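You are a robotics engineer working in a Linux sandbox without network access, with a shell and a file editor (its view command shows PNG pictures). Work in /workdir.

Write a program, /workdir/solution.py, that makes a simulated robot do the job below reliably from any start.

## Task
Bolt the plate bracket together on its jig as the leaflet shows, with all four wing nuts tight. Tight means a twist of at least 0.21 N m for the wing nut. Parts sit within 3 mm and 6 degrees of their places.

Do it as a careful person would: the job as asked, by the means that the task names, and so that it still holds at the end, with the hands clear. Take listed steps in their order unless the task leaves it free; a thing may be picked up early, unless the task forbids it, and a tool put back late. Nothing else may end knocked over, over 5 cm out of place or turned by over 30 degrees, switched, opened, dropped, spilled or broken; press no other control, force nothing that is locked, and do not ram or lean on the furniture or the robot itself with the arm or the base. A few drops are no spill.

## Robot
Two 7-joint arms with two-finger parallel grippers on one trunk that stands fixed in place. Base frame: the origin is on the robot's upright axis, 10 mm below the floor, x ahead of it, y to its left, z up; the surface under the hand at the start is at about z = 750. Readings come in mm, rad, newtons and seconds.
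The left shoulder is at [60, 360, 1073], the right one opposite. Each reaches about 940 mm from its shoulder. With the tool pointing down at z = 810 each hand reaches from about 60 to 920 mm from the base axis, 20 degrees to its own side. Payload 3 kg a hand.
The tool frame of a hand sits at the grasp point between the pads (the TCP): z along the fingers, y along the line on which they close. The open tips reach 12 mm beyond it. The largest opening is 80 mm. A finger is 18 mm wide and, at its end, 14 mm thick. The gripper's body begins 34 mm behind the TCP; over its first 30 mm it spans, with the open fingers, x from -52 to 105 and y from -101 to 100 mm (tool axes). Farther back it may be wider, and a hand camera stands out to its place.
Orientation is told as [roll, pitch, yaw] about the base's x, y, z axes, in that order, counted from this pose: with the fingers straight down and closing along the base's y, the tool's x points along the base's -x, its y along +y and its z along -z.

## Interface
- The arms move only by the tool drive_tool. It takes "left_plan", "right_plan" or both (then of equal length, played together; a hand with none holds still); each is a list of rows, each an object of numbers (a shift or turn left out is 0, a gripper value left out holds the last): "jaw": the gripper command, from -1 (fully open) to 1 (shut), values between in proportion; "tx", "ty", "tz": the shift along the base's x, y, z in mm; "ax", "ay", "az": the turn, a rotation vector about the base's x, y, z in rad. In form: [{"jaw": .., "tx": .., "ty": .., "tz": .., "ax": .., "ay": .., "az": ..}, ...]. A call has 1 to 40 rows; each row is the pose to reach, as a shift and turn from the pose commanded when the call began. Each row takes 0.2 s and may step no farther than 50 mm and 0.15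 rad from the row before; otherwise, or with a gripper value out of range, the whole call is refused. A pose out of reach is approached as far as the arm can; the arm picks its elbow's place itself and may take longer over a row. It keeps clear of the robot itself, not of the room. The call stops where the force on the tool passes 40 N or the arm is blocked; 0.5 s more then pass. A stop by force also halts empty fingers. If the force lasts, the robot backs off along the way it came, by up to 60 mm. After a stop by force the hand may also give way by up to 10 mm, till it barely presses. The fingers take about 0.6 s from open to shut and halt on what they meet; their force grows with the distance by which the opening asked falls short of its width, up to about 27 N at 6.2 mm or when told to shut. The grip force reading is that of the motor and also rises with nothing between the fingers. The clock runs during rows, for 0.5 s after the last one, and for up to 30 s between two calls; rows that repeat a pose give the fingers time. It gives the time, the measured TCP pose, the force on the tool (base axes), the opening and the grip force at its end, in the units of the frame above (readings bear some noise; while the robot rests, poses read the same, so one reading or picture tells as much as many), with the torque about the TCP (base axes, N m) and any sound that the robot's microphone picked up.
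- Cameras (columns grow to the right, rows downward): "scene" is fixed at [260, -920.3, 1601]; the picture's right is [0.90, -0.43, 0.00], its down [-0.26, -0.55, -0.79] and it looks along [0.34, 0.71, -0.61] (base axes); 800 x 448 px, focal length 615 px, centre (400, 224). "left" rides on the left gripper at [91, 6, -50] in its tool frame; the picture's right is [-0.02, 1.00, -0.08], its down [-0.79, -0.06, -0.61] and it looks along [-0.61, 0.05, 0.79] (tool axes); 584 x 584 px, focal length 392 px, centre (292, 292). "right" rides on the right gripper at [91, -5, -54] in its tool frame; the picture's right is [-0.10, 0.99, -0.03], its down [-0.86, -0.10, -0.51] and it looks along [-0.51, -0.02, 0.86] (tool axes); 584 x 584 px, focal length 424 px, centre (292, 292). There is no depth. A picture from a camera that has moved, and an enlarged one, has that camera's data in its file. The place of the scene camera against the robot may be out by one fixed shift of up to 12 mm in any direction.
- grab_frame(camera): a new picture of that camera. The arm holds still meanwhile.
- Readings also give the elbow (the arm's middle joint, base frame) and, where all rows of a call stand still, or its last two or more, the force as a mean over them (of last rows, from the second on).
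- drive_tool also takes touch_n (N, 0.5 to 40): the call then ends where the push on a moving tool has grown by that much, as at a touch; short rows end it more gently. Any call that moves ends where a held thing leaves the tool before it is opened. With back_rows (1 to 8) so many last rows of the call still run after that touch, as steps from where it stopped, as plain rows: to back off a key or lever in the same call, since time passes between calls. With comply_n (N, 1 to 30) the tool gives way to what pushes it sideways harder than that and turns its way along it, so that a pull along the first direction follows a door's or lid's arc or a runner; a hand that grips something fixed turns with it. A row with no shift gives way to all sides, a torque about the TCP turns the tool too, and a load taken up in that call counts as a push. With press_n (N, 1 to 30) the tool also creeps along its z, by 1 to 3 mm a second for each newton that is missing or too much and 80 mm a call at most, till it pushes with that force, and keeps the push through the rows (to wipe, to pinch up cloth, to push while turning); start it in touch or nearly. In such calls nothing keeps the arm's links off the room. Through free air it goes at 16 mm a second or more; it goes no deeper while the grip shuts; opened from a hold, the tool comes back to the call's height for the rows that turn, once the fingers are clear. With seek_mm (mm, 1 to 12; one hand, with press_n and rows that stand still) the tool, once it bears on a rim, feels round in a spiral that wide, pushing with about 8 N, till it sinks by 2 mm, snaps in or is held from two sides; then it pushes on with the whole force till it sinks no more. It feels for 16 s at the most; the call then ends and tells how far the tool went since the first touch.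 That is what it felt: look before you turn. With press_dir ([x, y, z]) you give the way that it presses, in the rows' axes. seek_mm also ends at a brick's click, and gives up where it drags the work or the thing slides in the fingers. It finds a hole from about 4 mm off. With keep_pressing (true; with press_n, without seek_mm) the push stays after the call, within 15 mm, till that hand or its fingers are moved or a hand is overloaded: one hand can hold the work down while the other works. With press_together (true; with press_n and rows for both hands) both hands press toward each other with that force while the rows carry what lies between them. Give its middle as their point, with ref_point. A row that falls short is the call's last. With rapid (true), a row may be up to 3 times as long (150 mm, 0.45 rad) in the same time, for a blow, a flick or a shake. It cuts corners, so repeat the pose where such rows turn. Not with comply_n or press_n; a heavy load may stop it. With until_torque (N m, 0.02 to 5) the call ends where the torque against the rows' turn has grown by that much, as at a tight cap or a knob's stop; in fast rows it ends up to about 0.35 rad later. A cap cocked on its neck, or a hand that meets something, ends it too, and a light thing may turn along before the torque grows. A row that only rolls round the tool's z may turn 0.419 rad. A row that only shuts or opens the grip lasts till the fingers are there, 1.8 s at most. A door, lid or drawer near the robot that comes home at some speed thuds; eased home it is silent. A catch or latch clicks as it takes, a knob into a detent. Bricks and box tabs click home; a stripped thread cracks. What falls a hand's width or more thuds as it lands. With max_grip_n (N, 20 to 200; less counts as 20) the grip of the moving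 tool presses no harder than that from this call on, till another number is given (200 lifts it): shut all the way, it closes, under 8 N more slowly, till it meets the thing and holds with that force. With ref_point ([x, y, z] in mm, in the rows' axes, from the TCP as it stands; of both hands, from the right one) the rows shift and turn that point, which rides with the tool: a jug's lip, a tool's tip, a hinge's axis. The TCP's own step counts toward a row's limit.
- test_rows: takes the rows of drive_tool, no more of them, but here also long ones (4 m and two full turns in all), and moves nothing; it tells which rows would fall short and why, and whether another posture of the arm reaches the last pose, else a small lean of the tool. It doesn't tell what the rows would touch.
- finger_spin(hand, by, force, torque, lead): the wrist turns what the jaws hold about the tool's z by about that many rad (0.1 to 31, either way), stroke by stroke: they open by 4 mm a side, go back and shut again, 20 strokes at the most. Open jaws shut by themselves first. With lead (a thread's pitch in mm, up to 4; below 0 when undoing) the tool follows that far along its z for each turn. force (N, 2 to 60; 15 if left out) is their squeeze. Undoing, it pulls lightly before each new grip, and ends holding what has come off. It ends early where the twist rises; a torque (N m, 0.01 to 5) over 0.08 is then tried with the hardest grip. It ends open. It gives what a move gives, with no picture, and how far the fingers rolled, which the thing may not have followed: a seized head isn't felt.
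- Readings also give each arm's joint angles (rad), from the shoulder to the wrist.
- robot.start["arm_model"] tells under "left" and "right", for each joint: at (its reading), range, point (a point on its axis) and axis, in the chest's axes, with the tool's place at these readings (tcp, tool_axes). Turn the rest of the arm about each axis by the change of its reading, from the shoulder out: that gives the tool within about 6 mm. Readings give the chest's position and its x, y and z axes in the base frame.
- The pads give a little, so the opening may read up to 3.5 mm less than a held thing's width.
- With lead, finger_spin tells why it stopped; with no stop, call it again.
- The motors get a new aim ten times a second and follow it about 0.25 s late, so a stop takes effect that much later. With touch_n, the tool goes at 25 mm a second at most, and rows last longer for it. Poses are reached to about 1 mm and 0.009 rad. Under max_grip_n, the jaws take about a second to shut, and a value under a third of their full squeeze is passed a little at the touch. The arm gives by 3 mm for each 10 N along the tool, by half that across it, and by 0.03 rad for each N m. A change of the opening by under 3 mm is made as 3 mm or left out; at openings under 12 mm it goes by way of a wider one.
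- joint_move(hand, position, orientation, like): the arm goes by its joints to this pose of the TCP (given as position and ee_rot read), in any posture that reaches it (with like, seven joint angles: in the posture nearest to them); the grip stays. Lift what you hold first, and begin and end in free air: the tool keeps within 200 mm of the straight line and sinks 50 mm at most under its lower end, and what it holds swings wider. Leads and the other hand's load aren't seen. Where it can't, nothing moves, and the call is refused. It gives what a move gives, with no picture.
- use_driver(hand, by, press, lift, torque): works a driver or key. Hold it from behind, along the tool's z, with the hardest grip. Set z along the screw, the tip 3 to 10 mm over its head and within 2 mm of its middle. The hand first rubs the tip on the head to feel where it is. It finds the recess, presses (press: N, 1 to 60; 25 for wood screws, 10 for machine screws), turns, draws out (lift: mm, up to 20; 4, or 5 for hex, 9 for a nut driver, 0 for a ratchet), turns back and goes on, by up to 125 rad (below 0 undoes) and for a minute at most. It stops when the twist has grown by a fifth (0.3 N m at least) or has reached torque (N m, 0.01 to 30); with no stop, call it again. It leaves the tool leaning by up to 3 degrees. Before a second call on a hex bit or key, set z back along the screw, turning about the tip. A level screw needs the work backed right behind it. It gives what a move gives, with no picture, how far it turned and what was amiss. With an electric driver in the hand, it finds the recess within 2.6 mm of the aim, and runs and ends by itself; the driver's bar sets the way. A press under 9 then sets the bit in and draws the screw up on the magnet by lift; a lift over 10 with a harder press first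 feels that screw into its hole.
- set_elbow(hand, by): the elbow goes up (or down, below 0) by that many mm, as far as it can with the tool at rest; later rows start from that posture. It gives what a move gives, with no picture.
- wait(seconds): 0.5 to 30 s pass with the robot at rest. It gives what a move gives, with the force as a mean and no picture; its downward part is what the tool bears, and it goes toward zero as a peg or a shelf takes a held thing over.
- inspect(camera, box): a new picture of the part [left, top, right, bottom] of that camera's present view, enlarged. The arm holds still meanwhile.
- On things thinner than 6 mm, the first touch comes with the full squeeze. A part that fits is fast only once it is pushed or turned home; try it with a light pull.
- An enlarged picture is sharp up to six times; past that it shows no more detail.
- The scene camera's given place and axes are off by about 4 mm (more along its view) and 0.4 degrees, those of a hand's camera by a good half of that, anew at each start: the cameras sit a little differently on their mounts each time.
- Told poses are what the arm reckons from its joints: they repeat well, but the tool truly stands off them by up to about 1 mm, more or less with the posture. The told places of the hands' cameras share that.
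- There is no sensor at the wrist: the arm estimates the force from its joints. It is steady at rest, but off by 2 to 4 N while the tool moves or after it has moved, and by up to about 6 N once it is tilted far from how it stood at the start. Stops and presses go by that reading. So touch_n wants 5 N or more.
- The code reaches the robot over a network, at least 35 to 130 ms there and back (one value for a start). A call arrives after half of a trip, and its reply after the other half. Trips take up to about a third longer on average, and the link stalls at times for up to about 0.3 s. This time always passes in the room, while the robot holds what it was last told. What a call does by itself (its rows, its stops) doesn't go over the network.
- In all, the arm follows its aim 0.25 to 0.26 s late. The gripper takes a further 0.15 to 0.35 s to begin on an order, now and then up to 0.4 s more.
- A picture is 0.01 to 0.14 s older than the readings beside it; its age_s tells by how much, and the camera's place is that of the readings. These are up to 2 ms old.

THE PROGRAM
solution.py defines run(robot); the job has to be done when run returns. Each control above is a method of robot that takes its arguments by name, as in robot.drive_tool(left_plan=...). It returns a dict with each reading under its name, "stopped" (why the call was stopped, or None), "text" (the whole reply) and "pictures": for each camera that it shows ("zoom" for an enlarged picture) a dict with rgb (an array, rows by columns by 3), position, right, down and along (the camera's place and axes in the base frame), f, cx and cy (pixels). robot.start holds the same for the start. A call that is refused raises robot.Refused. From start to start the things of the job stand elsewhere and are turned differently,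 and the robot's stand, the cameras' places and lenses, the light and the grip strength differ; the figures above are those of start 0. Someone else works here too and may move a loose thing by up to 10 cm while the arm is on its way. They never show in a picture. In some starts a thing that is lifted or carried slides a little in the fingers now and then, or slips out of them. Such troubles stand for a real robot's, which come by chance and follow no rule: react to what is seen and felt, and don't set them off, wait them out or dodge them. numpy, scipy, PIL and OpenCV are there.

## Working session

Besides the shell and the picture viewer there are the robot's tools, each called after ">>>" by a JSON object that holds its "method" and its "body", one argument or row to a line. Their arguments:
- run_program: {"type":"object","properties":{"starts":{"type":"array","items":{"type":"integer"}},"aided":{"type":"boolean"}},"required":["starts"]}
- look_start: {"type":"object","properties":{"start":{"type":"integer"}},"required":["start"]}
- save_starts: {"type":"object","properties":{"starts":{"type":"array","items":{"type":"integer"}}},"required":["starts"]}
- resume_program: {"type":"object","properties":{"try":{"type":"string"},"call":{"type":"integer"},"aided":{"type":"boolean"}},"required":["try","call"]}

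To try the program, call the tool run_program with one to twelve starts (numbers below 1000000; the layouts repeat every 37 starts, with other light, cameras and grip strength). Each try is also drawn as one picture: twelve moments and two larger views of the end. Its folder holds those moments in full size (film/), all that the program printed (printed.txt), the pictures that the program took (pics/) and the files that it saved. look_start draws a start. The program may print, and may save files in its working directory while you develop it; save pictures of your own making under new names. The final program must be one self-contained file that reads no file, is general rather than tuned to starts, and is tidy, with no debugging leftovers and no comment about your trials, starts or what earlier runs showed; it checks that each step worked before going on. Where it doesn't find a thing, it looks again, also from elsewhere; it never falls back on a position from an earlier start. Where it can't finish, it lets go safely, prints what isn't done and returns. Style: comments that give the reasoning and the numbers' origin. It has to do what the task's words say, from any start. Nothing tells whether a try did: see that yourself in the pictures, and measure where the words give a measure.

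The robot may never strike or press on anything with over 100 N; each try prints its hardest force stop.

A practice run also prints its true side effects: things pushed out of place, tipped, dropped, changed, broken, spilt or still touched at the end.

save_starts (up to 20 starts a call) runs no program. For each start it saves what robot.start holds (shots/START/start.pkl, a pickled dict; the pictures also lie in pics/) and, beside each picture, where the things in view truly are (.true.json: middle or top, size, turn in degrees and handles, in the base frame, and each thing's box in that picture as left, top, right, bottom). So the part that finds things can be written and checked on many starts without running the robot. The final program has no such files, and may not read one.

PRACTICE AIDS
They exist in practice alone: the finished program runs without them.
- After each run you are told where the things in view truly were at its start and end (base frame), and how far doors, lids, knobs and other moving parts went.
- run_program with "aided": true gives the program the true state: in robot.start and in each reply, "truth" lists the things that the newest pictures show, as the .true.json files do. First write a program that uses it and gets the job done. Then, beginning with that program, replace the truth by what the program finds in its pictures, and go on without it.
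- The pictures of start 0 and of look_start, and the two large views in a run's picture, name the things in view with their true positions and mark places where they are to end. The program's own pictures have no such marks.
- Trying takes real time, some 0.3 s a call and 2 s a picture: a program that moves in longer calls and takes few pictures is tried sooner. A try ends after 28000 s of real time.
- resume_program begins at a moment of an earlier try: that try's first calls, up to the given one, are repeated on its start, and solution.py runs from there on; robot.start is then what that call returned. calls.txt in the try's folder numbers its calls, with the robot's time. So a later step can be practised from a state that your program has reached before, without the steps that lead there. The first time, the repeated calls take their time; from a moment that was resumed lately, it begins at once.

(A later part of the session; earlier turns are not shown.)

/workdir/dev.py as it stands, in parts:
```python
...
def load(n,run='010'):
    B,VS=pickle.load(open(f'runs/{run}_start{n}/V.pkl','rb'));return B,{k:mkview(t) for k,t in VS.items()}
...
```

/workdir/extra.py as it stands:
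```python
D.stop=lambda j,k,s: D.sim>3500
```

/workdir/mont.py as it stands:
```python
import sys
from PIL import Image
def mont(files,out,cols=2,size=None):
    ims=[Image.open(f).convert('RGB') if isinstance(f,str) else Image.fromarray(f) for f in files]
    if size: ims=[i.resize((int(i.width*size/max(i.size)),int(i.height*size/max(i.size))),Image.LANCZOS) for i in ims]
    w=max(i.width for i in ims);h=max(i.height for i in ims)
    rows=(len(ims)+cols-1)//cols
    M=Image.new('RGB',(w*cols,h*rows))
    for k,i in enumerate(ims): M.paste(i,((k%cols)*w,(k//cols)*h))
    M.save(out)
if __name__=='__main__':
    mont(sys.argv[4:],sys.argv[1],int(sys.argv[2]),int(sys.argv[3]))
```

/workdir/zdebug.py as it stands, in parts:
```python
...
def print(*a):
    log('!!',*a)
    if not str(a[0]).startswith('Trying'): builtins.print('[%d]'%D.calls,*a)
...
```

```bash
cd /workdir && cat src/i_job.py
```

```text
# ---------------------------------------------------------------------------
# Handling the parts.
# ---------------------------------------------------------------------------

TOUCH = 8.0  # N; the force estimate drifts by up to 4 N in a move
SAG = 3.5  # a touch may come so early: stretched out, an arm hangs about 2 mm lower than it reckons
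STRADDLE = 14.0  # an opening just wider than a nut's hub
BACKLASH = 26 * DEG  # fingers that straddle the wings turn so far before their edges meet them
TWIST = 0.45  # N m; the task asks for 0.21, and the estimate is off by up to 0.2
# How far aside and above its seat (mm) a fitted part may be seen, and how far it may lean (degrees).
LEEWAY = {BOLT: (3.5, 2, 5), PLATE: (2.5, 2.5, 2), LINER: (2.5, 2.5, 2),
          SPACER: (3.5, 3, 5), WASHER: (3.5, 3, 5), NUT: (6, 7, 12)}


def seated(kind, pose, seat):
    """Whether a part is on its seat. A nut may be anywhere on its bolt's end, and is given the benefit
    of the doubt: beside the bolt it would be 9.5 mm off, and taken up again it would lift the bracket."""
    off = inverse(seat) @ pose
    aside, above, lean = LEEWAY[kind]
    return (np.linalg.norm(off[:2, 3]) < aside and -2 < off[2, 3] < above and abs(off[2, 2]) > np.cos(lean * DEG)
            and (kind not in SHEETS or abs(off[1, 0]) < 2 * DEG))


class Fitter(Lookout):
    def lower(self, arm, pose, guarded=14.0):
        """Go down to a pose, feeling for a touch on the last part. Gives by how much it fell short."""
        above = shift(0, 0, guarded) @ pose
        if arm.aim[2, 3] > above[2, 3] + 1 and (stopped := arm.drive([above], stride=25, rest=1)):
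            raise Setback(f"the {arm.side} arm was stopped on its way down: {stopped}")
        # The force estimate may jump by itself; only a real touch comes again at the same height.
        height = np.inf
        while arm.pose[2, 3] < height - 1 and arm.pose[2, 3] > pose[2, 3] + 0.7:
            height = arm.pose[2, 3]
            if not arm.drive([pose], stride=3.5, rest=1, touch_n=TOUCH) or self.lost(arm):
                break
        return arm.pose[2, 3] - pose[2, 3]

    def rise(self, arm):
        """Straight up, slowly while the fingers are beside other things."""
        top = self.aloft(arm, arm.aim)
        steps = [shift(0, 0, lift) @ arm.aim for lift in (3, 9, 20) if arm.aim[2, 3] + lift < top[2, 3]]
        if stopped := arm.drive(steps + [top], stride=25, rest=1):
            raise Setback(f"the {arm.side} arm was stopped on its way up: {stopped}")
        if np.abs(arm.error(top) / AIM_STEP).max() > 1.7:  # a search for a hole leaves the commanded pose elsewhere
            arm.aim = arm.pose

    @staticmethod
    def lost(arm):
        return arm.load and arm.width < arm.grip.width - 4.5  # the pads give by up to 3.5 mm

    def check_place(self, arm, part):
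        """Someone may have moved the part while the arm was on its way."""
        view = self.close_up(arm, apply(part.pose, part.shape.corners), 10)
        pose, support = fit([view], part.shape, part.pose, (1, 1, 1, 0.02, 0.02, 0.02), 1.5)
        moved = np.linalg.norm(apply(pose, part.shape.middle) - part.middle)
        if support < HINTED or moved > 2 + part.shape.radius / 60:
            raise Setback(f"the {part.kind.name} isn't as it was seen")

    def pick(self, part, grip):
        arm, name = grip.arm, part.kind.name
        part.failed_grips.append(grip.tool)  # so that a second try is made another way
        self.travel(arm, grip.tool, grip.opening)
        self.check_place(arm, part)
        if self.lower(arm, grip.tool) > SAG:
            raise Setback(f"the fingers met something on their way to the {name}")
        arm.set_opening(0)
        hold = inverse(arm.pose) @ part.pose
        hold[1, 3] = (inverse(grip.tool) @ part.pose)[1, 3]  # the fingers have centred it
        least, most = grip.width - 4, grip.width + 1.5
        if part.kind is NUT and grip.width < 20:  # taken by one wing, it may swivel till the pads span about 10 mm
            least = 6
        if part.kind in SHEETS and grip.width < 20:  # taken by its faces, it slants between the pads till it is lifted
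            most = 18
            hold = about((0, 0, 5), aligning(hold[:3, 2], (0, np.sign(hold[1, 2]), 0))) @ hold
        # No part weighs 6 N: what pulls harder than that is fast on the board.
        if (not least < arm.width < most
                or arm.drive([shift(0, 0, 6) @ arm.aim], stride=3, rest=1) or arm.force[2] < -6):
            arm.set_opening(grip.opening)
            raise Setback(f"the fingers didn't take the {name} as planned")
        arm.load, arm.grip, arm.hold = part, grip._replace(width=min(grip.width, arm.width + 2)), hold
        arm.skyline = self.bench.skyline(part)
        self.rise(arm)

    def nudge(self, part, arm, tool, way, press):
        """Push or drag a part with the shut fingers. Where it ends up is looked for afresh."""
        self.travel(arm, tool, 0)
        if self.lower(arm, tool) > SAG:
            raise Setback(f"the fingers met something on their way to the {part.kind.name}")
        feel = {"press_n": press, "press_dir": [0, 0, -1]} if press else {"touch_n": TOUCH}
        arm.drive([tool] * 3 + [shift(way) @ tool], stride=4, **feel)
        arm.aim = arm.pose
        part.pose = shift((arm.pose - tool)[:3, 3]) @ part.pose
        self.bench.strike(part)
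        arm.drive([shift(2 * UP - 3 * unit(way) * (not press)) @ arm.aim], rest=1)
        self.rise(arm)

    def check_hold(self, arm, also=()):
        """See how the part sits in the fingers. Gives the picture and how far (mm) it has slid."""
        part = arm.load
        if self.lost(arm):
            raise Setback(f"the {part.kind.name} has slipped")
        view = arm.look(np.vstack([apply(arm.pose @ arm.hold, part.shape.corners), *also]), 7)
        # In the tool's frame: the pads leave a part free to slide along them and to swing between them.
        inner = view.seen_from(arm.pose)
        hold, support = fit([inner], part.shape, arm.hold, (0.4, 0.4, 0.5, 0.02, 0.03, 0.1), 1.2)
        if support < 0.65:
            guesses = [about((0, 0, 6), turn(0, angle, 0)) @ arm.hold for angle in np.linspace(-0.4, 0.4, 17)]
            other = search([inner], part.shape, guesses, grid(8, 0.7, (0, 2)), (2, 0.4, 2, 0.05, 0.1, 0.2), 0.7, 8)
            if other[1] > support + 0.08:
                hold, support = other
        if support < HINTED:
            raise Setback(f"the {part.kind.name} isn't seen in the fingers")
        slid = np.linalg.norm((hold - arm.hold)[:3, 3]) + 20 * np.linalg.norm((hold - arm.hold)[:3, 2])
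        arm.hold = hold
        return view, slid

    def let_go(self, arm):
        arm.load.pose = arm.pose @ arm.hold
        arm.set_opening(max(16, arm.grip.width + 2 * PLAY))
        arm.load = None
        self.rise(arm)

    def set_down(self, planner, arm, use):
        """Set the held part down at a free place, and see how it comes to rest."""
        part, guarded = arm.load, 14
        if part.kind in SHEETS:  # taken by one end it may hang down, and must be lifted higher
            with contextlib.suppress(Setback):
                self.check_hold(arm)
        for step in range(2):  # plan again once it is known how the part sits in the fingers
            tool = planner.release(arm.grip, arm.hold, use)[1]
            if tool is None and use == STAND:
                return self.set_down(planner, arm, SHIFT)
            tool = arm.grip.tool if tool is None else tool
            if step == 0 or np.abs(arm.error(self.aloft(arm, tool)) / AIM_STEP).max() > 5:
                self.travel(arm, tool)
            if step == 0:
                try:
                    self.check_hold(arm)
                except Setback:  # however it hangs there, the touch tells when it is down
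                    guarded = 45
        self.lower(arm, tool, guarded)
        self.let_go(arm)
        part.staged, part.failed_grips = True, []
        if part.kind not in SHEETS:
            seen = self.bench.identify(arm.look(part.middle, 40), part.middle, [part.kind])
            if not seen:
                self.bench.strike(part)
                raise Setback(f"the {part.kind.name} isn't where it was let go")
            self.bench.settle(part, seen.pose)
            part.eye = seen.eye

    def seat_for(self, arm, seat):
        """A seat's pose as this arm reckons it: on a socket, or on the line through all four."""
        y, z = seat[1:3, 3]
        if y in arm.stations:
            return arm.stations[y] @ shift(0, 0, z)
        stations = max((other.stations for other in (arm, *self.arms)), key=len)
        slope, middle = np.polyfit(list(stations), [pose[:3, 3] for pose in stations.values()], 1)
        return shift(middle) @ turn(0, 0, heading(slope) - np.pi / 2) @ seat

    def line_up(self, planner, arm):
        """Bring the part 2.5 mm over the socket or the bolts. Gives how far it then has to go down."""
        kind = arm.load.kind
        tool = planner.release(arm.grip, arm.hold, FIT)[1]
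        if tool is None:
            raise Setback(f"the {kind.name} can't be fitted as it is held")
        seat = self.seat_for(arm, planner.seat)
        planned = inverse(self.bench.board @ planner.seat) @ tool @ arm.hold
        entry = (SOCKET_TOP if kind is BOLT else SOCKET_FLOOR + BOLT_LENGTH) - planner.seat[2, 3] - planned[2, 3]
        self.travel(arm, tool)
        if kind is BOLT and (stopped := arm.drive([shift(0, 0, entry + 14) @ tool], stride=25, rest=2)):
            raise Setback(f"the {arm.side} arm was stopped over the socket: {stopped}")
        if kind in SHEETS:
            self.check_hold(arm)
        else:
            # In one picture of both, the camera's errors cancel.
            shape = {BOLT: SOCKET, NUT: BOLT_IN_WASHER}.get(kind, BOLT_TIP)
            guess = seat @ shift(0, 0, (0 if kind is BOLT else SOCKET_FLOOR) - planner.seat[2, 3])
            view, slid = self.check_hold(arm, [apply(guess, shape.corners)])
            if slid > 2.5:  # one picture can't tell well how far it slid along the line of sight
                raise Setback(f"the {kind.name} has slid in the fingers")
            view.screens.append((kind.shape, arm.pose @ arm.hold))
            pose, support = search([view], shape, [guess], grid(2, 0.4), (0.7, 0.7, 0.3, 1e-3, 1e-3, 1e-3), 0.5)
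            if support < FAINT:
                self.bench.last_loss, self.bench.searched = guess[:3, 3], False
                raise Setback(f"something covers the {kind.name}'s seat")
            seat = shift(pose[:3, 3] - guess[:3, 3]) @ seat
        tool = within_reach(arm, seat @ planned @ inverse(arm.hold))[1]
        tool[:3, 3] += (seat @ planned)[:3, 3] - (tool @ arm.hold)[:3, 3]
        if not np.isfinite(arm.strain(tool) + crowding(planner.relief, tool, tool[None, :3, 3])):
            raise Setback(f"the {kind.name} can't be fitted as it is held")
        if stopped := arm.settle_at(shift(0, 0, entry + 2.5) @ tool):
            raise Setback(f"the {arm.side} arm was stopped over the jig: {stopped}")
        return entry + 2.5

    def insert(self, arm, way):
        """Lower the lined-up part by that many mm, feeling for the hole if it bears on a rim."""
        kind, goal = arm.load.kind, shift(0, 0, -way) @ arm.aim
        # A bolt's head on the socket's rim yields only a few newtons before it is at depth: aim lower.
        deeper = shift(0, 0, -1.5 if kind is BOLT else 0)
        for seek in (False, True):
            if not seek or arm.drive([arm.aim], rest=2, press_n=6, seek_mm=2.5):
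                self.lower(arm, deeper @ placed(arm.aim, np.r_[arm.aim[:2, 3], goal[2, 3]]), way + 10)
            # What is 4 mm down its bolts slides the rest of the way by itself.
            if self.lost(arm) or arm.pose[2, 3] - goal[2, 3] < max(1.5, way - 6.5):
                if seek and kind is BOLT:  # the search goes on a little after the head is in, and cocks the bolt
                    arm.aim = arm.pose
                    arm.drive([goal], stride=2, rest=1)
                return self.let_go(arm)
        raise Setback(f"the {kind.name} didn't go down onto its seat")

    def start_nut(self, arm, seat):
        """Press the lined-up nut onto its bolt and turn it as far as the wrist goes, then spin
        it down to a turn or two short of its seat. A nut that clamps the light bracket before
        the others are on would let the hand tip it off their bolts."""
        nut = arm.load
        arm.drive([shift(0, 0, -4) @ arm.aim], stride=1, rest=1)  # 0.7 mm of lead-in; the rest gives 2.5 N
        angle = np.ptp(arm.roll_range) - 1.4
        arm.spin(angle, PITCH * angle / (2 * np.pi), 0.3)
        self.let_go(arm)
        nut.pose = placed(nut.pose, apply(seat, (0, 0, 4.9)))
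        for _ in range(7):
            if self.stroke(arm, nut, seat, 0.4):
                break

    def stroke(self, arm, nut, seat, step):
        """Turn a nut on by half a turn, in rows of that many rad. Open fingers push against
        its wings: pinched by their tips, it would slip at 0.2 N m. Gives whether it is tight."""
        def over_wings(roll):
            middle = np.r_[seat[:2, 3], max(nut.pose[2, 3], seat[2, 3]) + NUT.height + 3]
            tool = within_reach(arm, arm.posed(middle + FINGERTIP * UP, roll=roll))[1]
            tool = placed(tool, middle) @ shift(0, 0, -FINGERTIP)
            return tool @ turn(0, 0, wrap(heading(tool[:3, 0]) - heading(nut.pose[:3, 0]), np.pi))

        tool = over_wings(arm.wound_back + 0.2 - np.pi / 2)
        if np.linalg.norm((tool - arm.aim)[:2, 3]) > 3:
            self.travel(arm, tool, STRADDLE)
        arm.spin(arm.roll - arm.attitude(tool)[1], opening=STRADDLE)
        view = arm.look(apply(nut.pose, NUT.shape.corners), 10)
        guesses = [placed(yaw @ half, nut.pose[:3, 3]) for yaw in YAWS[:12] for half in (np.eye(4), turn(0, 0, 0.13))]
        pose, support = search([view], NUT.shape, guesses, grid(3, 0.6), (1, 1, 0.5, 0.02, 0.02, 0.1), 0.6)
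        if support < HINTED:
            raise Setback("the wing nut isn't seen on its bolt")
        nut.pose = placed(turn(0, 0, heading(pose[:3, 0])), nut.pose[:3, 3])
        tool = over_wings(min(arm.attitude(tool)[1], arm.roll_range[1] - 0.35 - np.pi / 2))
        if stopped := arm.settle_at(shift(0, 0, -9.5) @ tool, [tool, shift(0, 0, -4) @ tool]):  # 2 mm short of the hub
            raise Setback(f"the {arm.side} arm was stopped beside a wing nut: {stopped}")
        before = arm.roll
        tight = self.wrench(arm, max(before - np.pi - BACKLASH, arm.roll_range[0] + 0.4), step)
        turned = max(0, before - arm.roll - BACKLASH)
        nut.pose = shift(0, 0, -PITCH * turned / (2 * np.pi)) @ nut.pose @ turn(0, 0, -turned)
        eased = arm.aim @ turn(0, 0, -0.27)
        if arm.drive([eased, shift(0, 0, 10) @ eased], STRADDLE + 6, stride=5):  # the call ends as the wings come free
            arm.drive([shift(0, 0, 10) @ eased], STRADDLE + 6, stride=5)
        return tight

    @staticmethod
    def wrench(arm, end, step):
        """Roll on to an end, or till the nut bears the twist with the arm at rest. The twist grows
        by only 0.004 N m a degree, and it dips as the jaws give and close again: so go on in steps."""
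        arm.idle_torques.append(arm.torque[2])
        arm.spin(arm.roll - end, 0, step, until_torque=TWIST)
        while not (tight := arm.torque[2] - np.mean(arm.idle_torques) > TWIST) and arm.roll > end + 0.05:
            before = arm.roll
            if (stopped := arm.spin(0.1)) and arm.roll > before - 0.01:
                raise Setback(f"the {arm.side} arm was stopped turning a wing nut: {stopped}")
        return tight

    def fit(self, planner, arm):
        """Fit the held part. If one picture doesn't show it on its seat, it stays among the loose ones."""
        part, seat = arm.load, self.seat_for(arm, planner.seat)
        way = self.line_up(planner, arm)
        part.staged = True
        if part.kind is NUT:
            return self.start_nut(arm, seat)
        self.insert(arm, way)
        part.pose = seat @ turn(0, 0, heading((inverse(seat) @ part.pose)[:3, 0]))
        view = self.close_up(arm, apply(part.pose, part.shape.corners), 10)
        # A bolt that has rolled in the fingers is left turned, with its head on the socket's rim.
        on_rim = [part.pose @ shift(0, 0, 3) @ yaw for yaw in YAWS[1:4] if part.kind is BOLT]
        pose, support = max((fit([view], part.shape, guess, (0.5, 0.5, 3, 0.05, 0.05, 0.05), 3)
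                             for guess in [part.pose] + on_rim), key=lambda result: result[1])
        if support > SEEN and seated(part.kind, pose, seat):
            self.note_fitted(part, planner.seat)

    def note_fitted(self, part, seat):
        part.seat = seat
        self.bench.loose.remove(part)
        self.bench.fitted.append(part)
```

```bash
cd /workdir && cat src/j_run.py
```

```text
# ---------------------------------------------------------------------------
# The job.
# ---------------------------------------------------------------------------

def steps():
    """The leaflet's steps: each part's kind and its seat in the board's frame."""
    for y in STATIONS:
        yield BOLT, shift(0, y, SOCKET_FLOOR)
    z = SOCKET_TOP
    for kind in (PLATE, LINER, SPACER, PLATE, WASHER, NUT):
        for y in (0,) if kind in SHEETS else STATIONS:
            yield kind, shift(0, y, z)
        z += kind.height


class Job(Fitter):
    def __init__(self, robot):
        super().__init__(robot)
        self.troubles = (Setback, robot.Refused)
        self.tight = []
        self.touched = []  # parts that may have been pushed
        self.knocked = False  # the stack may have been, since it was last seen level
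        self.nudges = 0  # since the last good grip; each goes farther than the one before

    def open_steps(self):
        return [(kind, seat) for kind, seat in steps()
                if not any(np.array_equal(part.seat, seat) for part in self.bench.fitted)]

    def arm_at(self, seat):
        """The nearest arm that has measured a seat."""
        arms = [arm for arm in self.arms if seat[1, 3] in arm.stations or len(arm.stations) == len(STATIONS)]
        return min(arms, key=lambda arm: np.linalg.norm(apply(self.bench.board, seat[:3, 3]) - arm.shoulder))

    def plan(self, part, arms, others=None):
        """A planner for a part and its best move: a part that isn't wanted now is only shifted."""
        kind, seat = self.open_steps()[0]
        planner = Planner(self.bench, self.arms, part, seat, others)
        return planner, planner.move(arms, (FIT, STAND, SHIFT) if part.kind is kind else (SHIFT,))

    def candidates(self, kind):
        """Groups of parts that may be moved next, the most urgent first: what has fallen
        onto the jig, the parts of the wanted kind, and what keeps the fingers from those."""
        loose = self.bench.loose
        wanted = [part for part in loose if part.kind is kind]
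        yield [part for part in loose if self.bench.on_jig(part) and part.kind in SHEETS]
        yield [part for part in loose if self.bench.on_jig(part)]
        yield [part for part in wanted if part.staged]
        yield wanted
        for part in wanted:
            if self.plan(part, self.arms, self.bench.fitted)[1].grip:
                yield from ([other] for other in self.bench.beside(part, 50))

    def choose(self, kind, seat):
        """The part to look at closely and move next, and the arm for that."""
        for parts in self.candidates(kind):
            parts = [self.bench.topmost(part) for part in parts]
            for part in parts:
                if part.kind is kind and np.linalg.norm((part.pose - self.bench.board @ seat)[:3, 3]) < 8:
                    return part, self.arm_at(seat)
            moves = [move for move in (self.plan(part, self.arms)[1] for part in parts) if move.grip]
            if moves:  # of equally easy ones, that nearest to the jig
                jig = self.bench.board[:2, 3]
                move = min(moves, key=lambda move: move.cost + np.linalg.norm(move.part.middle[:2] - jig) / 1000)
                return move.part, move.grip.arm
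            for part in parts:
                if not part.stuck:  # a closer look may still show a way to move it
                    return part, self.nearest_arm(part.middle)
        for part in [part for part in self.bench.loose if part.kind is kind]:
            self.bench.strike(part)  # so that it is looked for afresh
        raise Setback(f"no {kind.name} was found that can be taken")

    def look_for(self, kind):
        """Search for all missing parts. One of the wanted kind may also have fallen into
        place, where a survey takes its edges for those of the parts under it."""
        bench, near = self.bench, self.bench.last_loss
        self.survey(SHEETS, near)
        self.survey(SMALL_PARTS, near)
        for other, seat in self.open_steps():
            if other is kind and bench.missing([kind]):
                bench.loose.append(Part(kind, bench.board @ seat, 0))
                with contextlib.suppress(Setback):
                    self.locate(self.arm_at(seat), bench.loose[-1])
        bench.last_loss, bench.searched, bench.fruitless = near, True, bool(bench.missing(SMALL_PARTS))

    def advance(self):
        """Make one move toward the first open step: find a part, measure it, and fit it or set it down."""
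        bench, (kind, seat) = self.bench, self.open_steps()[0]
        while self.touched:
            if (part := self.touched.pop()) in bench.loose:
                with contextlib.suppress(Setback):
                    self.locate(self.nearest_arm(part.middle), part)
        if not (bench.searched and any(part.kind is kind for part in bench.loose)):
            self.look_for(kind)
        part, arm = self.choose(kind, seat)
        self.locate(arm, part)
        for other, seat in self.open_steps():  # it may have fallen into place
            if part.kind is other is kind and seated(kind, part.pose, self.seat_for(arm, seat)):
                return self.note_fitted(part, seat)
        return self.handle(part, arm)

    def handle(self, part, arm):
        planner, move = self.plan(part, [arm])
        if move.grip is None:
            planner, move = self.plan(part, self.arms)
        self.touched = self.bench.beside(part, 5) + [part]
        if (move.grip is None or len(part.failed_grips) > 2) and (nudge := planner.nudge(25 * self.nudges)):
            self.nudges, self.knocked = self.nudges + 1, True
            self.nudge(part, *nudge)
            return self.check_jig(nudge.arm)
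        if move.grip is None:
            part.stuck = True
            raise Setback(f"the {part.kind.name} can't be moved as it lies")
        if move.use == FIT and self.knocked:
            self.right_stack()
            self.knocked = False
        self.knocked |= self.bench.on_jig(part)
        self.pick(part, move.grip)
        self.touched.remove(part)
        self.nudges = 0
        if move.use == FIT:
            return self.fit(planner, move.grip.arm)
        return self.set_down(planner, move.grip.arm, move.use)

    def empty_hands(self):
        """After a setback: lift the hand clear and set down what it holds."""
        for arm in list(self.out):
            if not (part := arm.load):
                self.rise(arm)
                continue
            pose, seat = arm.pose @ arm.hold, self.open_steps()[0][1]
            *aside, above = (pose - self.bench.board @ seat)[:3, 3]
            over_seat = np.linalg.norm(aside) < 3
            if part.kind is NUT and over_seat and above < 12:  # caught in the thread, it would lift the bracket
                self.let_go(arm)
            self.rise(arm)
            if arm.load and arm.width > 1:
                self.set_down(Planner(self.bench, self.arms, part, seat), arm, SHIFT)
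            elif over_seat:  # it may have fallen into place
                part.pose, arm.load = self.bench.board @ seat, None
            else:
                part.pose, arm.load = pose, None
                self.bench.strike(part)

    def see_stack(self, arm, top):
        """The pose of the stack's topmost sheet, however far it is tipped, and its support."""
        spacers = [tuple(apply(inverse(top.seat) @ part.seat, part.shape.solids[0]))
                   for part in self.bench.fitted if part.kind is SPACER]
        shape, views = Shape(top.shape.solids + spacers, top.shape.rims, top.shape.spacing), []
        for _ in range(2):
            self.go_to_see(arm, apply(top.pose, top.shape.solids[0][1]), 200, [view.eye for view in views], top)
            views.append(self.close_up(arm, apply(top.pose, shape.corners), 20))
        guesses = [top.pose @ turn(0, angle * DEG, 0) for angle in range(-40, 41, 2)]
        return search(views, shape, guesses, grid(8, 1, (0, 1, 2)), (3, 3, 3, 0.1, 0.1, 0.03))

    def right_stack(self):
        """Till the top plate stiffens it, a knock can leave the stack tipped over in the shallow
        sockets. The shut fingers then bring its raised edge down again."""
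        sheets = [part for part in self.bench.fitted if part.kind in SHEETS]
        if not 0 < len(sheets) < 3:
            return
        top, arm = sheets[-1], self.arm_at(sheets[-1].seat)
        pose, support = self.see_stack(arm, top)
        if support < HINTED or abs(pose[2, 0]) < np.sin(12 * DEG):
            return
        edge = np.sign(pose[2, 0]) * top.shape.corners[:, 0].max(), 0, top.kind.height
        raised, level = (apply(each, edge) + FINGERTIP * UP for each in (pose, top.pose))
        tools = [within_reach(arm, placed(self.bench.board @ yaw @ DOWN, raised)) for yaw in YAWS[::12]]
        tool = min(tools, key=lambda entry: entry[0])[1]
        self.travel(arm, tool, 0)
        if self.lower(arm, tool) < SAG:
            # A little past level, since the bolts lag by their play in the holes.
            arm.drive([placed(tool, level - 1.5 * UP)], stride=2, rest=3, touch_n=TOUCH)
        raise Setback("the stack had tipped over")

    def check_stack(self):
        """See that what can be knocked off the jig is still in place: the bolts till a plate
        is on them, and the nuts. What has come off counts as lost."""
        fitted = self.bench.fitted
        self.knocked = True
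        for part in [part for part in fitted if part.kind is NUT or len(fitted) <= BOLT.count]:
            arm = self.arm_at(part.seat)
            # A plate that has fallen into place hides the bolts' heads.
            shape, yaw = (NUT.shape, 1.2) if part.kind is NUT else (BOLT_SHANK, 0.01)
            pose = self.measure(arm, shape, part.pose, (3, 3, 2, 0.05, 0.05, yaw), part)
            if pose is not None and seated(part.kind, pose, self.seat_for(arm, part.seat)):
                part.pose = pose
            else:
                self.bench.strike(part)

    def slack_nuts(self):
        return [part for part in self.bench.fitted if part.kind is NUT and part not in self.tight]

    def tighten(self):
        """Tighten the next nut, from the middle outward. From its bolt's tip that takes six turns."""
        nut = min(self.slack_nuts(), key=lambda part: abs(part.seat[1, 3]))
        arm = self.arm_at(nut.seat)
        for _ in range(16):
            if self.stroke(arm, nut, self.seat_for(arm, nut.seat), 0.3):
                self.tight.append(nut)
                return
        raise Setback("a wing nut doesn't come tight")

    def work_left(self):
        return len(self.open_steps()) + NUT.count - sum(nut in self.bench.fitted for nut in self.tight)

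    def persist(self, action, tries, done=lambda: True):
        """Repeat an action till it is done, recovering from its setbacks."""
        troubled = near_jig = False
        for _ in range(tries):
            try:
                if troubled:
                    self.empty_hands()
                    if all(arm.jig_seen is not None for arm in self.arms):
                        self.check_jig(self.nearest_arm(self.bench.board[:3, 3]))
                if near_jig:
                    self.check_stack()
                troubled = near_jig = False
                action()
                if done():
                    return
            except self.troubles as trouble:
                print(f"Trying again: {trouble}.")
                troubled = True
                places = [inverse(self.bench.board) @ arm.pose for arm in self.out]
                near_jig |= any(BRACKET.distance(place[None, :3, 3])[0] < 100 for place in places)
        raise Setback("too many tries have failed")

    def work(self):
        self.persist(self.find_bench, 3)
        for _ in range(3):
            while left := self.work_left():
                self.persist(lambda: self.advance() if self.open_steps() else self.tighten(), 20,
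                             lambda: self.work_left() < left)
            self.persist(self.check_stack, 3)
            if not self.work_left():
                return
        raise Setback("the wing nuts don't stay on")

    def withdraw(self):
        self.empty_hands()
        for arm in list(self.out):
            self.park(arm)


def run(robot):
    job = Job(robot)
    try:
        job.work()
        print("The bracket is bolted together, with all four wing nuts tight.")
    except Setback as setback:
        unfitted = collections.Counter(kind.name for kind, _ in job.open_steps())
        print(f"Not finished: {setback}. Parts still to fit: {dict(unfitted)}. Wing nuts tight: {len(job.tight)} of 4.")
    for _ in range(3):
        with contextlib.suppress(*job.troubles):
            job.withdraw()
            break
```

```bash
cd /workdir && cat runs/067_start29/printed.txt | head -20; echo; cat runs/067_start30/printed.txt | head; ls runs/067_start29 runs/067_start30; cat dev.py; cat zdebug.py; cat build.sh; ls shots | head -50
```

```text
Trying again: the bolt has slid in the fingers.
Trying again: the bolt has slid in the fingers.
Trying again: the left arm was stopped on its way: stopped in row 5 (left hand): the held thing left the tool; the commanded pose is now the measured one.
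Trying again: the right arm was stopped on its way: stopped in row 26 (right hand): the held thing left the tool; the commanded pose is now the measured one.
Trying again: no wing nut was found that can be taken.
Trying again: no wing nut was found that can be taken.
Trying again: no wing nut was found that can be taken.
Trying again: no wing nut was found that can be taken.
Trying again: no wing nut was found that can be taken.
Trying again: no wing nut was found that can be taken.
Trying again: no wing nut was found that can be taken.
Trying again: no wing nut was found that can be taken.
Trying again: no wing nut was found that can be taken.
Trying again: no wing nut was found that can be taken.
Trying again: no wing nut was found that can be taken.
Trying again: no wing nut was found that can be taken.
Trying again: no wing nut was found that can be taken.
Trying again: no wing nut was found that can be taken.
Trying again: no wing nut was found that can be taken.
Trying again: no wing nut was found that can be taken.

Trying again: the bolt has slid in the fingers.
Trying again: the bolt has slid in the fingers.
Trying again: no bolt was found that can be taken.
Trying again: no bolt was found that can be taken.
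Trying again: no bolt was found that can be taken.
Trying again: no bolt was found that can be taken.
Trying again: no bolt was found that can be taken.
Trying again: no bolt was found that can be taken.
Trying again: no bolt was found that can be taken.
Trying again: no bolt was found that can be taken.
runs/067_start29:
calls.txt
film
film.png
pics
printed.txt
solution.py

runs/067_start30:
calls.txt
film
film.png
pics
printed.txt
solution.py
from scipy.spatial import cKDTree
import glob,pickle,sys,json,time
exec(''.join(open(f).read() for f in sorted(glob.glob('/workdir/src/[a-y]_*.py'))))
from mont import mont
np.set_printoptions(suppress=True,linewidth=200,precision=3)
def draw(v,items,im=None):
    im=v.rgb.copy() if im is None else im
    for sh,pose in items:
        P,s,o=v.edge_offsets(sh,pose,0.3)
        for p,k in zip(v.project(P),o):
            cv2.circle(im,(int((p[0]-.5)*16),int((p[1]-.5)*16)),20,(0,255,0) if abs(k)<max(.22,.9*v.pixel_size(pose[:3,3])) else (255,0,0),-1,cv2.LINE_AA,4)
    return im
def plan_view(v,c,half,s=15,grid=5,frame=np.eye(4)):
    g=(np.arange(2*half*s)+.5)/s-half
    X,Y=np.meshgrid(g,-g)
    im=sample(v.rgb,v.project(apply(shift(c)@frame,np.stack([X,Y,0*X],-1))))
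    ov=im.copy()
    if grid:
      for k in range(-(half//grid)*grid,half+1,grid):
        i=int((k+half)*s);cv2.line(ov,(i,0),(i,9999),(255,0,0));cv2.line(ov,(0,i),(9999,i),(255,0,0))
      im=cv2.addWeighted(im,.7,ov,.3,0)
      for k in range(-(half//grid)*grid,half+1,grid):
        i=int((k+half)*s);cv2.putText(im,str(k),(i,10),0,.35,(255,255,0));cv2.putText(im,str(-k),(0,i),0,.35,(255,255,0))
    return im
def fitdims(views,make,x,pose,doubt,its=4,reach=0.5):
    x=np.array(x,float)
    pose,s=fit(views,make(x),pose,doubt,2.0)
    for it in range(its):
        sh=make(x);pose,s=fit(views,sh,pose,doubt,0.8)
        A=[];B=[]
        alts=[make(x+0.002*e) for e in np.eye(len(x))]
        for v in views:
            P,S,O=edge_equations(v,sh,pose,reach)
            Pl=apply(inverse(pose),P)
            cols=[np.sum(((al.points[cKDTree(al.points).query(Pl)[1]]-Pl)@pose[:3,:3].T).clip(-.004,.004)*S,1)/0.002 for al in alts]
            A.append(np.c_[S,np.cross(P-pose[:3,3],S),np.array(cols).T]);B.append(O)
        A=np.vstack(A);B=np.concatenate(B)
        d=np.linalg.solve(A.T@A+np.diag(1/np.r_[doubt,np.ones(len(x))]**2),A.T@B)
        x+=d[6:];pose=shift(d[:3])@about(pose[:3,3],turn(d[3:6]))@pose
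    return x,pose,s
def mkview(t):
    return View(*t[:4],[(FINGER,p) for p in t[4]])
def load(n,run='010'):
    B,VS=pickle.load(open(f'runs/{run}_start{n}/V.pkl','rb'));return B,{k:mkview(t) for k,t in VS.items()}
import os
KINDS={k.name:k for k in SHEETS+SMALL_PARTS}
class Run:
    def __init__(s,name):
        s.dir=glob.glob(f'/workdir/runs/{name}')[0];s.S,s.P=pickle.load(open(s.dir+'/states.pkl','rb'))
        s.files=sorted(glob.glob(s.dir+'/pics/*zoom*.png')+glob.glob(s.dir+'/pics/*zoom*.jpg'),key=lambda f:int(os.path.basename(f).split('_')[0]));s.calls=sorted(s.P)
    def view(s,c):
        f,ce,p,fi,_=s.P[c]
        return mkview((cv2.imread(s.files[s.calls.index(c)])[...,::-1].copy(),f,ce,p,fi))
    def bench(s,c):
        st=s.S[max(k for k in s.S if k<=c) if c>=min(s.S) else min(s.S)];b=Bench(st['board'],st['leaflet'])
        for key in ('loose','fitted'):
            for n,pose,su,sg in st[key]:
                p=Part(KINDS[n],pose,su);p.staged=sg[0] if isinstance(sg,tuple) else sg;getattr(b,key).append(p)
        s.B=b;return b
    def bd(s,p):
        q=inverse(s.B.board)@p
        return '%s t%.1f y%.1f'%(q[:3,3].round(1),tilt(q)/DEG,heading(q[:,2] if tilt(q)>1 else q[:,0])/DEG)
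def arms(n=0):
    class R: start=pickle.load(open(f'/workdir/shots/{n}/start.pkl','rb'))
    A=[Arm(R,'left'),Arm(R,'right')]
    for a in A: a.stations=dict.fromkeys(STATIONS)
    return A
class Pics:
    """pictures of a final-build run, with told cameras"""
    def __init__(s,name):
        s.files=sorted(glob.glob(f'/workdir/runs/{name}/pics/*zoom.json'),key=lambda f:int(os.path.basename(f).split('_')[0]))
        s.J=[json.load(open(f)) for f in s.files]
        s.calls=[int(l.split()[0]) for l in open(f'/workdir/runs/{name}/calls.txt') if 'inspect' in l]


# ---- development aids (not part of the final program) ----
import pickle, time, traceback, builtins, base64, zlib
np.set_printoptions(suppress=True, linewidth=220, precision=2)
class D: job=None; depth=0; n=0; calls=0; t0=time.time(); sim=0; log=None; last=None; views=[]; stop=None; drop={}; seed=0; loaded=None; fuse=0; state=None
def log(*a):
    if D.log is None: D.log=open('log.txt','w')
    builtins.print('%4d %6.1f'%(D.calls,D.sim),'  '*D.depth,*a,file=D.log,flush=True)
def print(*a):
    log('!!',*a)
    if not str(a[0]).startswith('Trying'): builtins.print('[%d]'%D.calls,*a)
def bd(p):
    q=inverse(D.job.bench.board)@p
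    return '%s t%.1f y%.1f'%(q[:3,3],tilt(q)/DEG,heading(q[:,0])/DEG)
def tl(arm,p):
    l,r=arm.attitude(p);return '%s %s lean%.0f roll%.0f'%(arm.side[0].upper(),apply(inverse(D.job.bench.board),p[:3,3]),np.linalg.norm(l)/DEG,r/DEG)
def dbg(v,items,name=''):
    im=v.rgb.copy()
    for sh,pose in items:
        P,s,o=v.edge_offsets(sh,pose,0.3)
        for p,k in zip(v.project(P),o):
            cv2.circle(im,(int((p[0]-.5)*16),int((p[1]-.5)*16)),28,(0,255,0) if abs(k)<max(.22,.9*v.pixel_size(pose[:3,3])) else (255,0,0),-1,cv2.LINE_AA,4)
    cv2.putText(im,f'{v.call} {name}',(5,28),0,1,(255,0,255),2);cv2.imwrite(f'd{v.call:04d}.jpg',im[...,::-1])
class Spy:
    def __init__(s,r): D.rng=np.random.default_rng(int(abs(r.start['left_position'][0]*1000+sum(p['f'] for p in r.start['pictures'].values())*77))+D.seed);s.r=r;s.start=r.start;s.Refused=r.Refused
    def __getattr__(s,n):
        def f(**k):
            key='left_plan' if 'left_plan' in k else 'right_plan';arm=D.job and D.job.arms[key=='right_plan'];r=None
            if n=='drive_tool' and arm.load and set(k)=={key} and arm.width>1 and 'jaw' not in k[key][0]:
                if D.loaded is not arm.grip: D.loaded=arm.grip;D.fuse=D.rng.integers(3,32) if D.rng.random()<D.drop.get(arm.load.kind.name,0) else 9999
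                if D.fuse<len(k[key]) and 'start_nut' not in [e.name for e in traceback.extract_stack()]:
                    rows=k[key][:D.fuse+3];rows[max(0,D.fuse-2)]['jaw']=1-max(arm.width+12,20)/40;D.calls+=2;D.fuse=9999
                    s.r.drive_tool(**{key:rows});r=s.r.drive_tool(**{key:[{'jaw':1},{'jaw':1}]});r['stopped']='INJECTED'
                D.fuse-=len(k[key])
            if r is None: D.calls+=1;r=getattr(s.r,n)(**k)
            D.sim=r.get('time_s',D.sim)
            opts={a:b for a,b in k.items() if not a.endswith('_plan')}
            if n not in ('inspect','grab_frame') and (set(opts)-{'touch_n'} or r['stopped'] or 'sound' in r['text']):
                side=k.get('hand') or ('left' if 'left_plan' in k else 'right')
                log('.',n,opts,'F',r.get(side+'_wrist_force'),'T',r.get(side+'_torque'),'w',r.get(side+'_width'),'at',apply(inverse(D.job.bench.board),r.get(side+'_position',[0,0,0])),[l[:110] for l in r['text'].split('\n') if not l.startswith(('left_','right_','chest','time_s')) and 'joints allow' not in l] or '')
            return r
        return f
def spy(cls,name,after=None,before=None):
    f=getattr(cls,name)
    def g(*a,**k):
        if before: log(name,before(*a,**k))
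        D.depth+=1;t=time.process_time()
        try: r=f(*a,**k)
        finally: D.depth-=1
        if after:
            s=after(r,*a,**k)
            if s is not None: log(name,'->',s,'(%.1fs)'%(time.process_time()-t))
        return r
    setattr(cls,name,g)
_fit=fit
def fit(views,shape,guess,doubt,reach=2.0):
    r=_fit(views,shape,guess,doubt,reach)
    for v in views:
        if hasattr(v,'fits') and (len(views)>1 or r[1]>v.fits.get(id(shape),(0,0,-1))[2]): v.fits[id(shape)]=(shape,v.base@inverse(v.pose)@r[0],r[1])
    return r
def flush(keep=0):
    while len(D.views)>keep:
        v=D.views.pop(0);F=sorted(v.fits.values(),key=lambda e:-e[2]);v.screens=v.screens[:2]
        dbg(v,[e[:2] for k,e in enumerate(F) if k==0 or e[2]>.5],' '.join('%.2f'%e[2] for e in F))
        POSES[v.call]=(v.focal,v.centre,v.pose,[p for s,p in v.screens],[e[1] for e in F])
POSES={}
def _look(v,*a):
    v.call=D.calls;v.fits={};v.base=v.pose;D.views.append(v);flush(5)
def sup(): return [round(float(e[2]),2) for e in D.views[-1].fits.values()]
def mv(m): return 'none' if m.grip is None else '%s %s at %s cost %.2f grip %.2f %s'%(m.use,m.part.kind.name,bd(m.part.pose),m.cost,m.grip.cost,tl(m.grip.arm,m.grip.tool))
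def _hold(s,arm,*a): D.hold=arm.hold;return 'w %.1f'%arm.width
spy(Arm,'look',_look)
spy(Arm,'settle_at',lambda r,a,p,*v:'%s %s'%(a.error(p)[:3],a.error(p)[3:]/DEG))
spy(Bench,'identify',lambda r,b,v,p,k:'%s %s %s'%(apply(inverse(b.board),p),r and r.kind.name+' '+bd(r.pose),sup()))
spy(Bench,'identify_sheet',lambda r,*a:r and '%s %s %.2f'%(r.kind.name,bd(r.pose),r.support))
spy(Planner,'move',lambda r,*a:mv(r))
spy(Planner,'nudge',lambda r,*a:'none' if r is None else '%s %s way %s'%(tl(r.arm,r.tool),r.press,r.way@D.job.bench.board[:3,:3]))
spy(Lookout,'see_jig',lambda r,s,arm:'%s %s %s'%(arm.side,bd(r),sup()))
spy(Lookout,'measure',lambda r,s,arm,*a,**k:'%s %s %s'%(arm.side,None if r is None else bd(r),sup()))
spy(Lookout,'calibrate',lambda r,s,arm,*a:'%s %s %s'%(r,arm.correction[:3,3],rotvec(arm.correction)*1000))
spy(Lookout,'survey',lambda r,s,*a:[k.name for k in s.bench.missing(SHEETS+SMALL_PARTS)],lambda *a:'')
spy(Fitter,'pick',lambda r,s,p,g:'w %.1f hold %s'%(g.arm.width,g.arm.hold[:3,3]),lambda s,p,g:'')
spy(Fitter,'check_hold',lambda r,s,arm,*a:'%s %s %s'%(apply(arm.hold,arm.load.shape.middle)-apply(D.hold,arm.load.shape.middle),rotvec(arm.hold@inverse(D.hold))/DEG,sup()),_hold)
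spy(Fitter,'lower',lambda r,s,arm,p,*a:'%.2f %s'%(r,tl(arm,p)))
spy(Fitter,'line_up',lambda r,s,pl,arm:'part at %s %s'%(bd(arm.pose@arm.hold),sup()))
spy(Fitter,'fit',lambda r,*a:'%s %s'%([bd(e[1]) for e in D.views[-1].fits.values()],sup()))
spy(Fitter,'stroke',lambda r,s,arm,nut,*a:'%s seen %s %s now %s'%(r,[bd(e[1]) for e in D.views[-1].fits.values()],sup(),bd(nut.pose)))
spy(Fitter,'note_fitted',lambda r,s,p,seat:'%s %d real %.0f'%(p.kind.name,len(s.bench.fitted),time.time()-D.t0))
_drive=Arm.drive
def drive(arm,poses,*a,**k):
    s=arm.aim;r=_drive(arm,poses,*a,**k);e=arm.error(poses[-1]);B=inverse(D.job.bench.board)
    if not hasattr(D,'trace'): D.trace=open('trace.txt','w')
    builtins.print(D.calls,'%.1f'%D.sim,arm.side[0],'at',apply(B,arm.pose[:3,3]).round(1),'r%.0f'%(arm.attitude(arm.pose)[1]/DEG),'step',(poses[-1]-s)[:3,3].round(1),'err',e[:3].round(1),(e[3:]/DEG).round(1),'F',arm.force,arm.torque[2],'w',arm.width,'q',arm.joints.round(1),'STOP' if r else '',file=D.trace,flush=True)
    return r
Arm.drive=drive
KINDS={k.name:k for k in SHEETS+SMALL_PARTS}
def snapshot(j):
    b=j.bench;P=lambda L:[(p.kind.name,p.pose,p.support,(p.staged,p.seat)) for p in L]
    return dict(board=b.board,leaflet=b.fixtures[1][1],loose=P(b.loose),fitted=P(b.fitted),arms=[(a.correction,a.stations,a.aim,a.mount,a in j.out) for a in j.arms])
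def restore(j,s):
    j.knocked=True
    j.bench=Bench(s['board'],s['leaflet'])
    for key in ('loose','fitted'):
        for n,pose,su,st in s[key]:
            p=Part(KINDS[n],pose,su);p.staged,p.seat=st if isinstance(st,tuple) else (st,list(_steps())[len(j.bench.fitted)][1] if key=='fitted' else None);getattr(j.bench,key).append(p)
    j.out=set();j.bench.searched=True
    for a,e in zip(j.arms,s['arms']):
        a.correction,a.stations,a.aim,a.mount,o=e
        a.easy_posture=np.array([0.2,-0.1,0.1,2.2,0,1,0.3])
        if o: j.out.add(a)
STATES={}
def _choose(j,kind=NUT,seat=np.eye(4)):
    STATES[D.calls]=snapshot(j)
    if D.stop and D.stop(j,kind,seat): raise SystemExit
    return '%s %s'%(kind.name,seat[1:3,3])
spy(Job,'choose',None,_choose)
spy(Job,'tighten',None,_choose)
spy(Job,'check_stack',None,lambda *a:'')
spy(Job,'__init__',lambda r,j,*a:setattr(D,'job',j))
_run=run;_steps=steps
def run(robot):
    global steps
    if D.state:
        s=pickle.loads(zlib.decompress(base64.b64decode(D.state)));D.calls=s['call']
        def fb(j):
            restore(j,s)
            for arm in sorted(j.arms,key=lambda a:a not in j.out):
                j.go_to_see(arm, apply(j.bench.board, JIG.corners[4:8]), 290, angles=(24,));arm.overview=arm.aim;arm.jig_seen=j.see_jig(arm)
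        Fitter.find_bench=fb
    try: _run(Spy(robot))
    except SystemExit: pass
    except Exception: print(traceback.format_exc()[-330:])
    flush();pickle.dump((STATES,POSES),open('states.pkl','wb'))
    import resource;print('fitted',len(D.job.bench.fitted),'real %.0f'%(time.time()-D.t0),'MB',resource.getrusage(0).ru_maxrss//1024)
#!/bin/bash
# build.sh [final | TRY CALL] ; extra.py is appended to development builds
cd /workdir
if [ "$1" = final ]; then cat src/[a-y]_*.py > solution.py; else
cat src/[a-y]_*.py zdebug.py extra.py > solution.py
if [ -n "$1" ]; then python3 - $1 $2 >> solution.py <<'P'
import sys,pickle,zlib,base64
s=pickle.load(open(f'/workdir/runs/{sys.argv[1]}/states.pkl','rb'))[0][int(sys.argv[2])];s['call']=int(sys.argv[2])
print('D.state=%r'%base64.b64encode(zlib.compress(pickle.dumps(s))))
P
fi; fi
python3 -c "import solution" && wc -l solution.py
0
1
10
11
12
13
14
15
16
17
18
19
2
20
21
22
23
24
25
26
27
28
29
3
30
31
32
33
34
35
36
37
38
39
4
5
50
6
7
74
75
76
8
87
9
```

```bash
cd /workdir && ls shots/30 shots/30/pics; python3 - <<'E'
import json
for s in (30,):
    import glob
    for f in glob.glob(f'shots/{s}/pics/*scene*.true.json'):
        d=json.load(open(f))
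        for t in (d if isinstance(d,list) else d.get('things',d)):
            print(t)
E
```

```text
shots/30:
pics
start.pkl

shots/30/pics:
000_left.json
000_left.png
000_left.true.json
000_right.json
000_right.png
000_right.true.json
000_scene.json
000_scene.png
000_scene.true.json
{'name': 'slim bracket plate', 'centre': [505.0, 119.0, 759.0], 'size': [208.0, 56.0, 3.0], 'yaw': 91.0, 'tilt': 0, 'foot_top_z': [757.0, 760.0], 'box': [280, 241, 389, 319]}
{'name': 'grey felt liner', 'centre': [590.0, 322.0, 760.0], 'size': [208.0, 56.0, 5.0], 'yaw': 171.0, 'tilt': 0, 'foot_top_z': [757.0, 762.0]}
{'name': 'slim bracket plate', 'centre': [594.0, 439.0, 759.0], 'size': [208.0, 56.0, 3.0], 'yaw': 12.0, 'tilt': 0, 'foot_top_z': [757.0, 760.0]}
{'name': 'long bolt', 'centre': [562.0, -264.0, 763.0], 'size': [10.0, 12.0, 39.0], 'yaw': 59.0, 'tilt': 0, 'foot_top_z': [743.0, 782.0], 'box': [491, 155, 498, 164]}
{'name': 'white spacer', 'centre': [649.0, -175.0, 751.0], 'size': [18.0, 18.0, 16.0], 'yaw': 44.0, 'tilt': 0, 'foot_top_z': [743.0, 759.0], 'box': [428, 139, 438, 150]}
{'name': 'wide washer', 'centre': [558.0, -45.0, 754.0], 'size': [18.0, 18.0, 2.0], 'yaw': 107.0, 'tilt': 0, 'foot_top_z': [753.0, 755.0], 'box': [393, 210, 403, 219]}
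{'name': 'long bolt', 'centre': [519.0, -273.0, 754.0], 'size': [10.0, 12.0, 39.0], 'yaw': 50.0, 'tilt': 0, 'foot_top_z': [734.0, 774.0], 'box': [505, 172, 513, 182]}
{'name': 'white spacer', 'centre': [438.0, 25.0, 751.0], 'size': [18.0, 18.0, 16.0], 'yaw': -156.0, 'tilt': 0, 'foot_top_z': [743.0, 759.0], 'box': [391, 282, 401, 292]}
{'name': 'wide washer', 'centre': [559.0, -103.0, 754.0], 'size': [18.0, 18.0, 2.0], 'yaw': -66.0, 'tilt': 0, 'foot_top_z': [753.0, 755.0], 'box': [419, 195, 428, 204]}
{'name': 'long bolt', 'centre': [463.0, -93.0, 763.0], 'size': [10.0, 12.0, 39.0], 'yaw': -163.0, 'tilt': 0, 'foot_top_z': [743.0, 782.0], 'box': [441, 242, 447, 249]}
{'name': 'white spacer', 'centre': [435.0, -99.0, 751.0], 'size': [18.0, 18.0, 16.0], 'yaw': -108.0, 'tilt': 0, 'foot_top_z': [743.0, 759.0], 'box': [449, 252, 459, 262]}
{'name': 'wide washer', 'centre': [560.0, -161.0, 754.0], 'size': [18.0, 18.0, 2.0], 'yaw': 87.0, 'tilt': 0, 'foot_top_z': [753.0, 755.0], 'box': [445, 181, 454, 190]}
{'name': 'long bolt', 'centre': [390.0, -164.0, 738.0], 'size': [10.0, 12.0, 39.0], 'yaw': -88.0, 'tilt': 95, 'foot_top_z': [729.0, 747.0], 'box': [486, 252, 500, 271]}
{'name': 'white spacer', 'centre': [646.0, -78.0, 751.0], 'size': [18.0, 18.0, 16.0], 'yaw': 99.0, 'tilt': 0, 'foot_top_z': [743.0, 759.0], 'box': [387, 163, 396, 174]}
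{'name': 'wide washer', 'centre': [562.0, -219.0, 754.0], 'size': [18.0, 18.0, 2.0], 'yaw': -78.0, 'tilt': 0, 'foot_top_z': [753.0, 755.0], 'box': [470, 166, 479, 175]}
{'name': 'wing nut', 'centre': [734.0, 56.0, 750.0], 'size': [32.0, 13.0, 17.0], 'yaw': -8.0, 'tilt': 90, 'foot_top_z': [743.0, 757.0], 'box': [305, 154, 316, 170]}
```

```bash
cd /workdir && python3 - <<'E'
import cv2
a=cv2.imread('shots/30/pics/000_scene.png')
b=cv2.resize(a,None,None,2,2,cv2.INTER_CUBIC)
cv2.imwrite('tmp/m.jpg',b)
E
```

```text
(no output)
```

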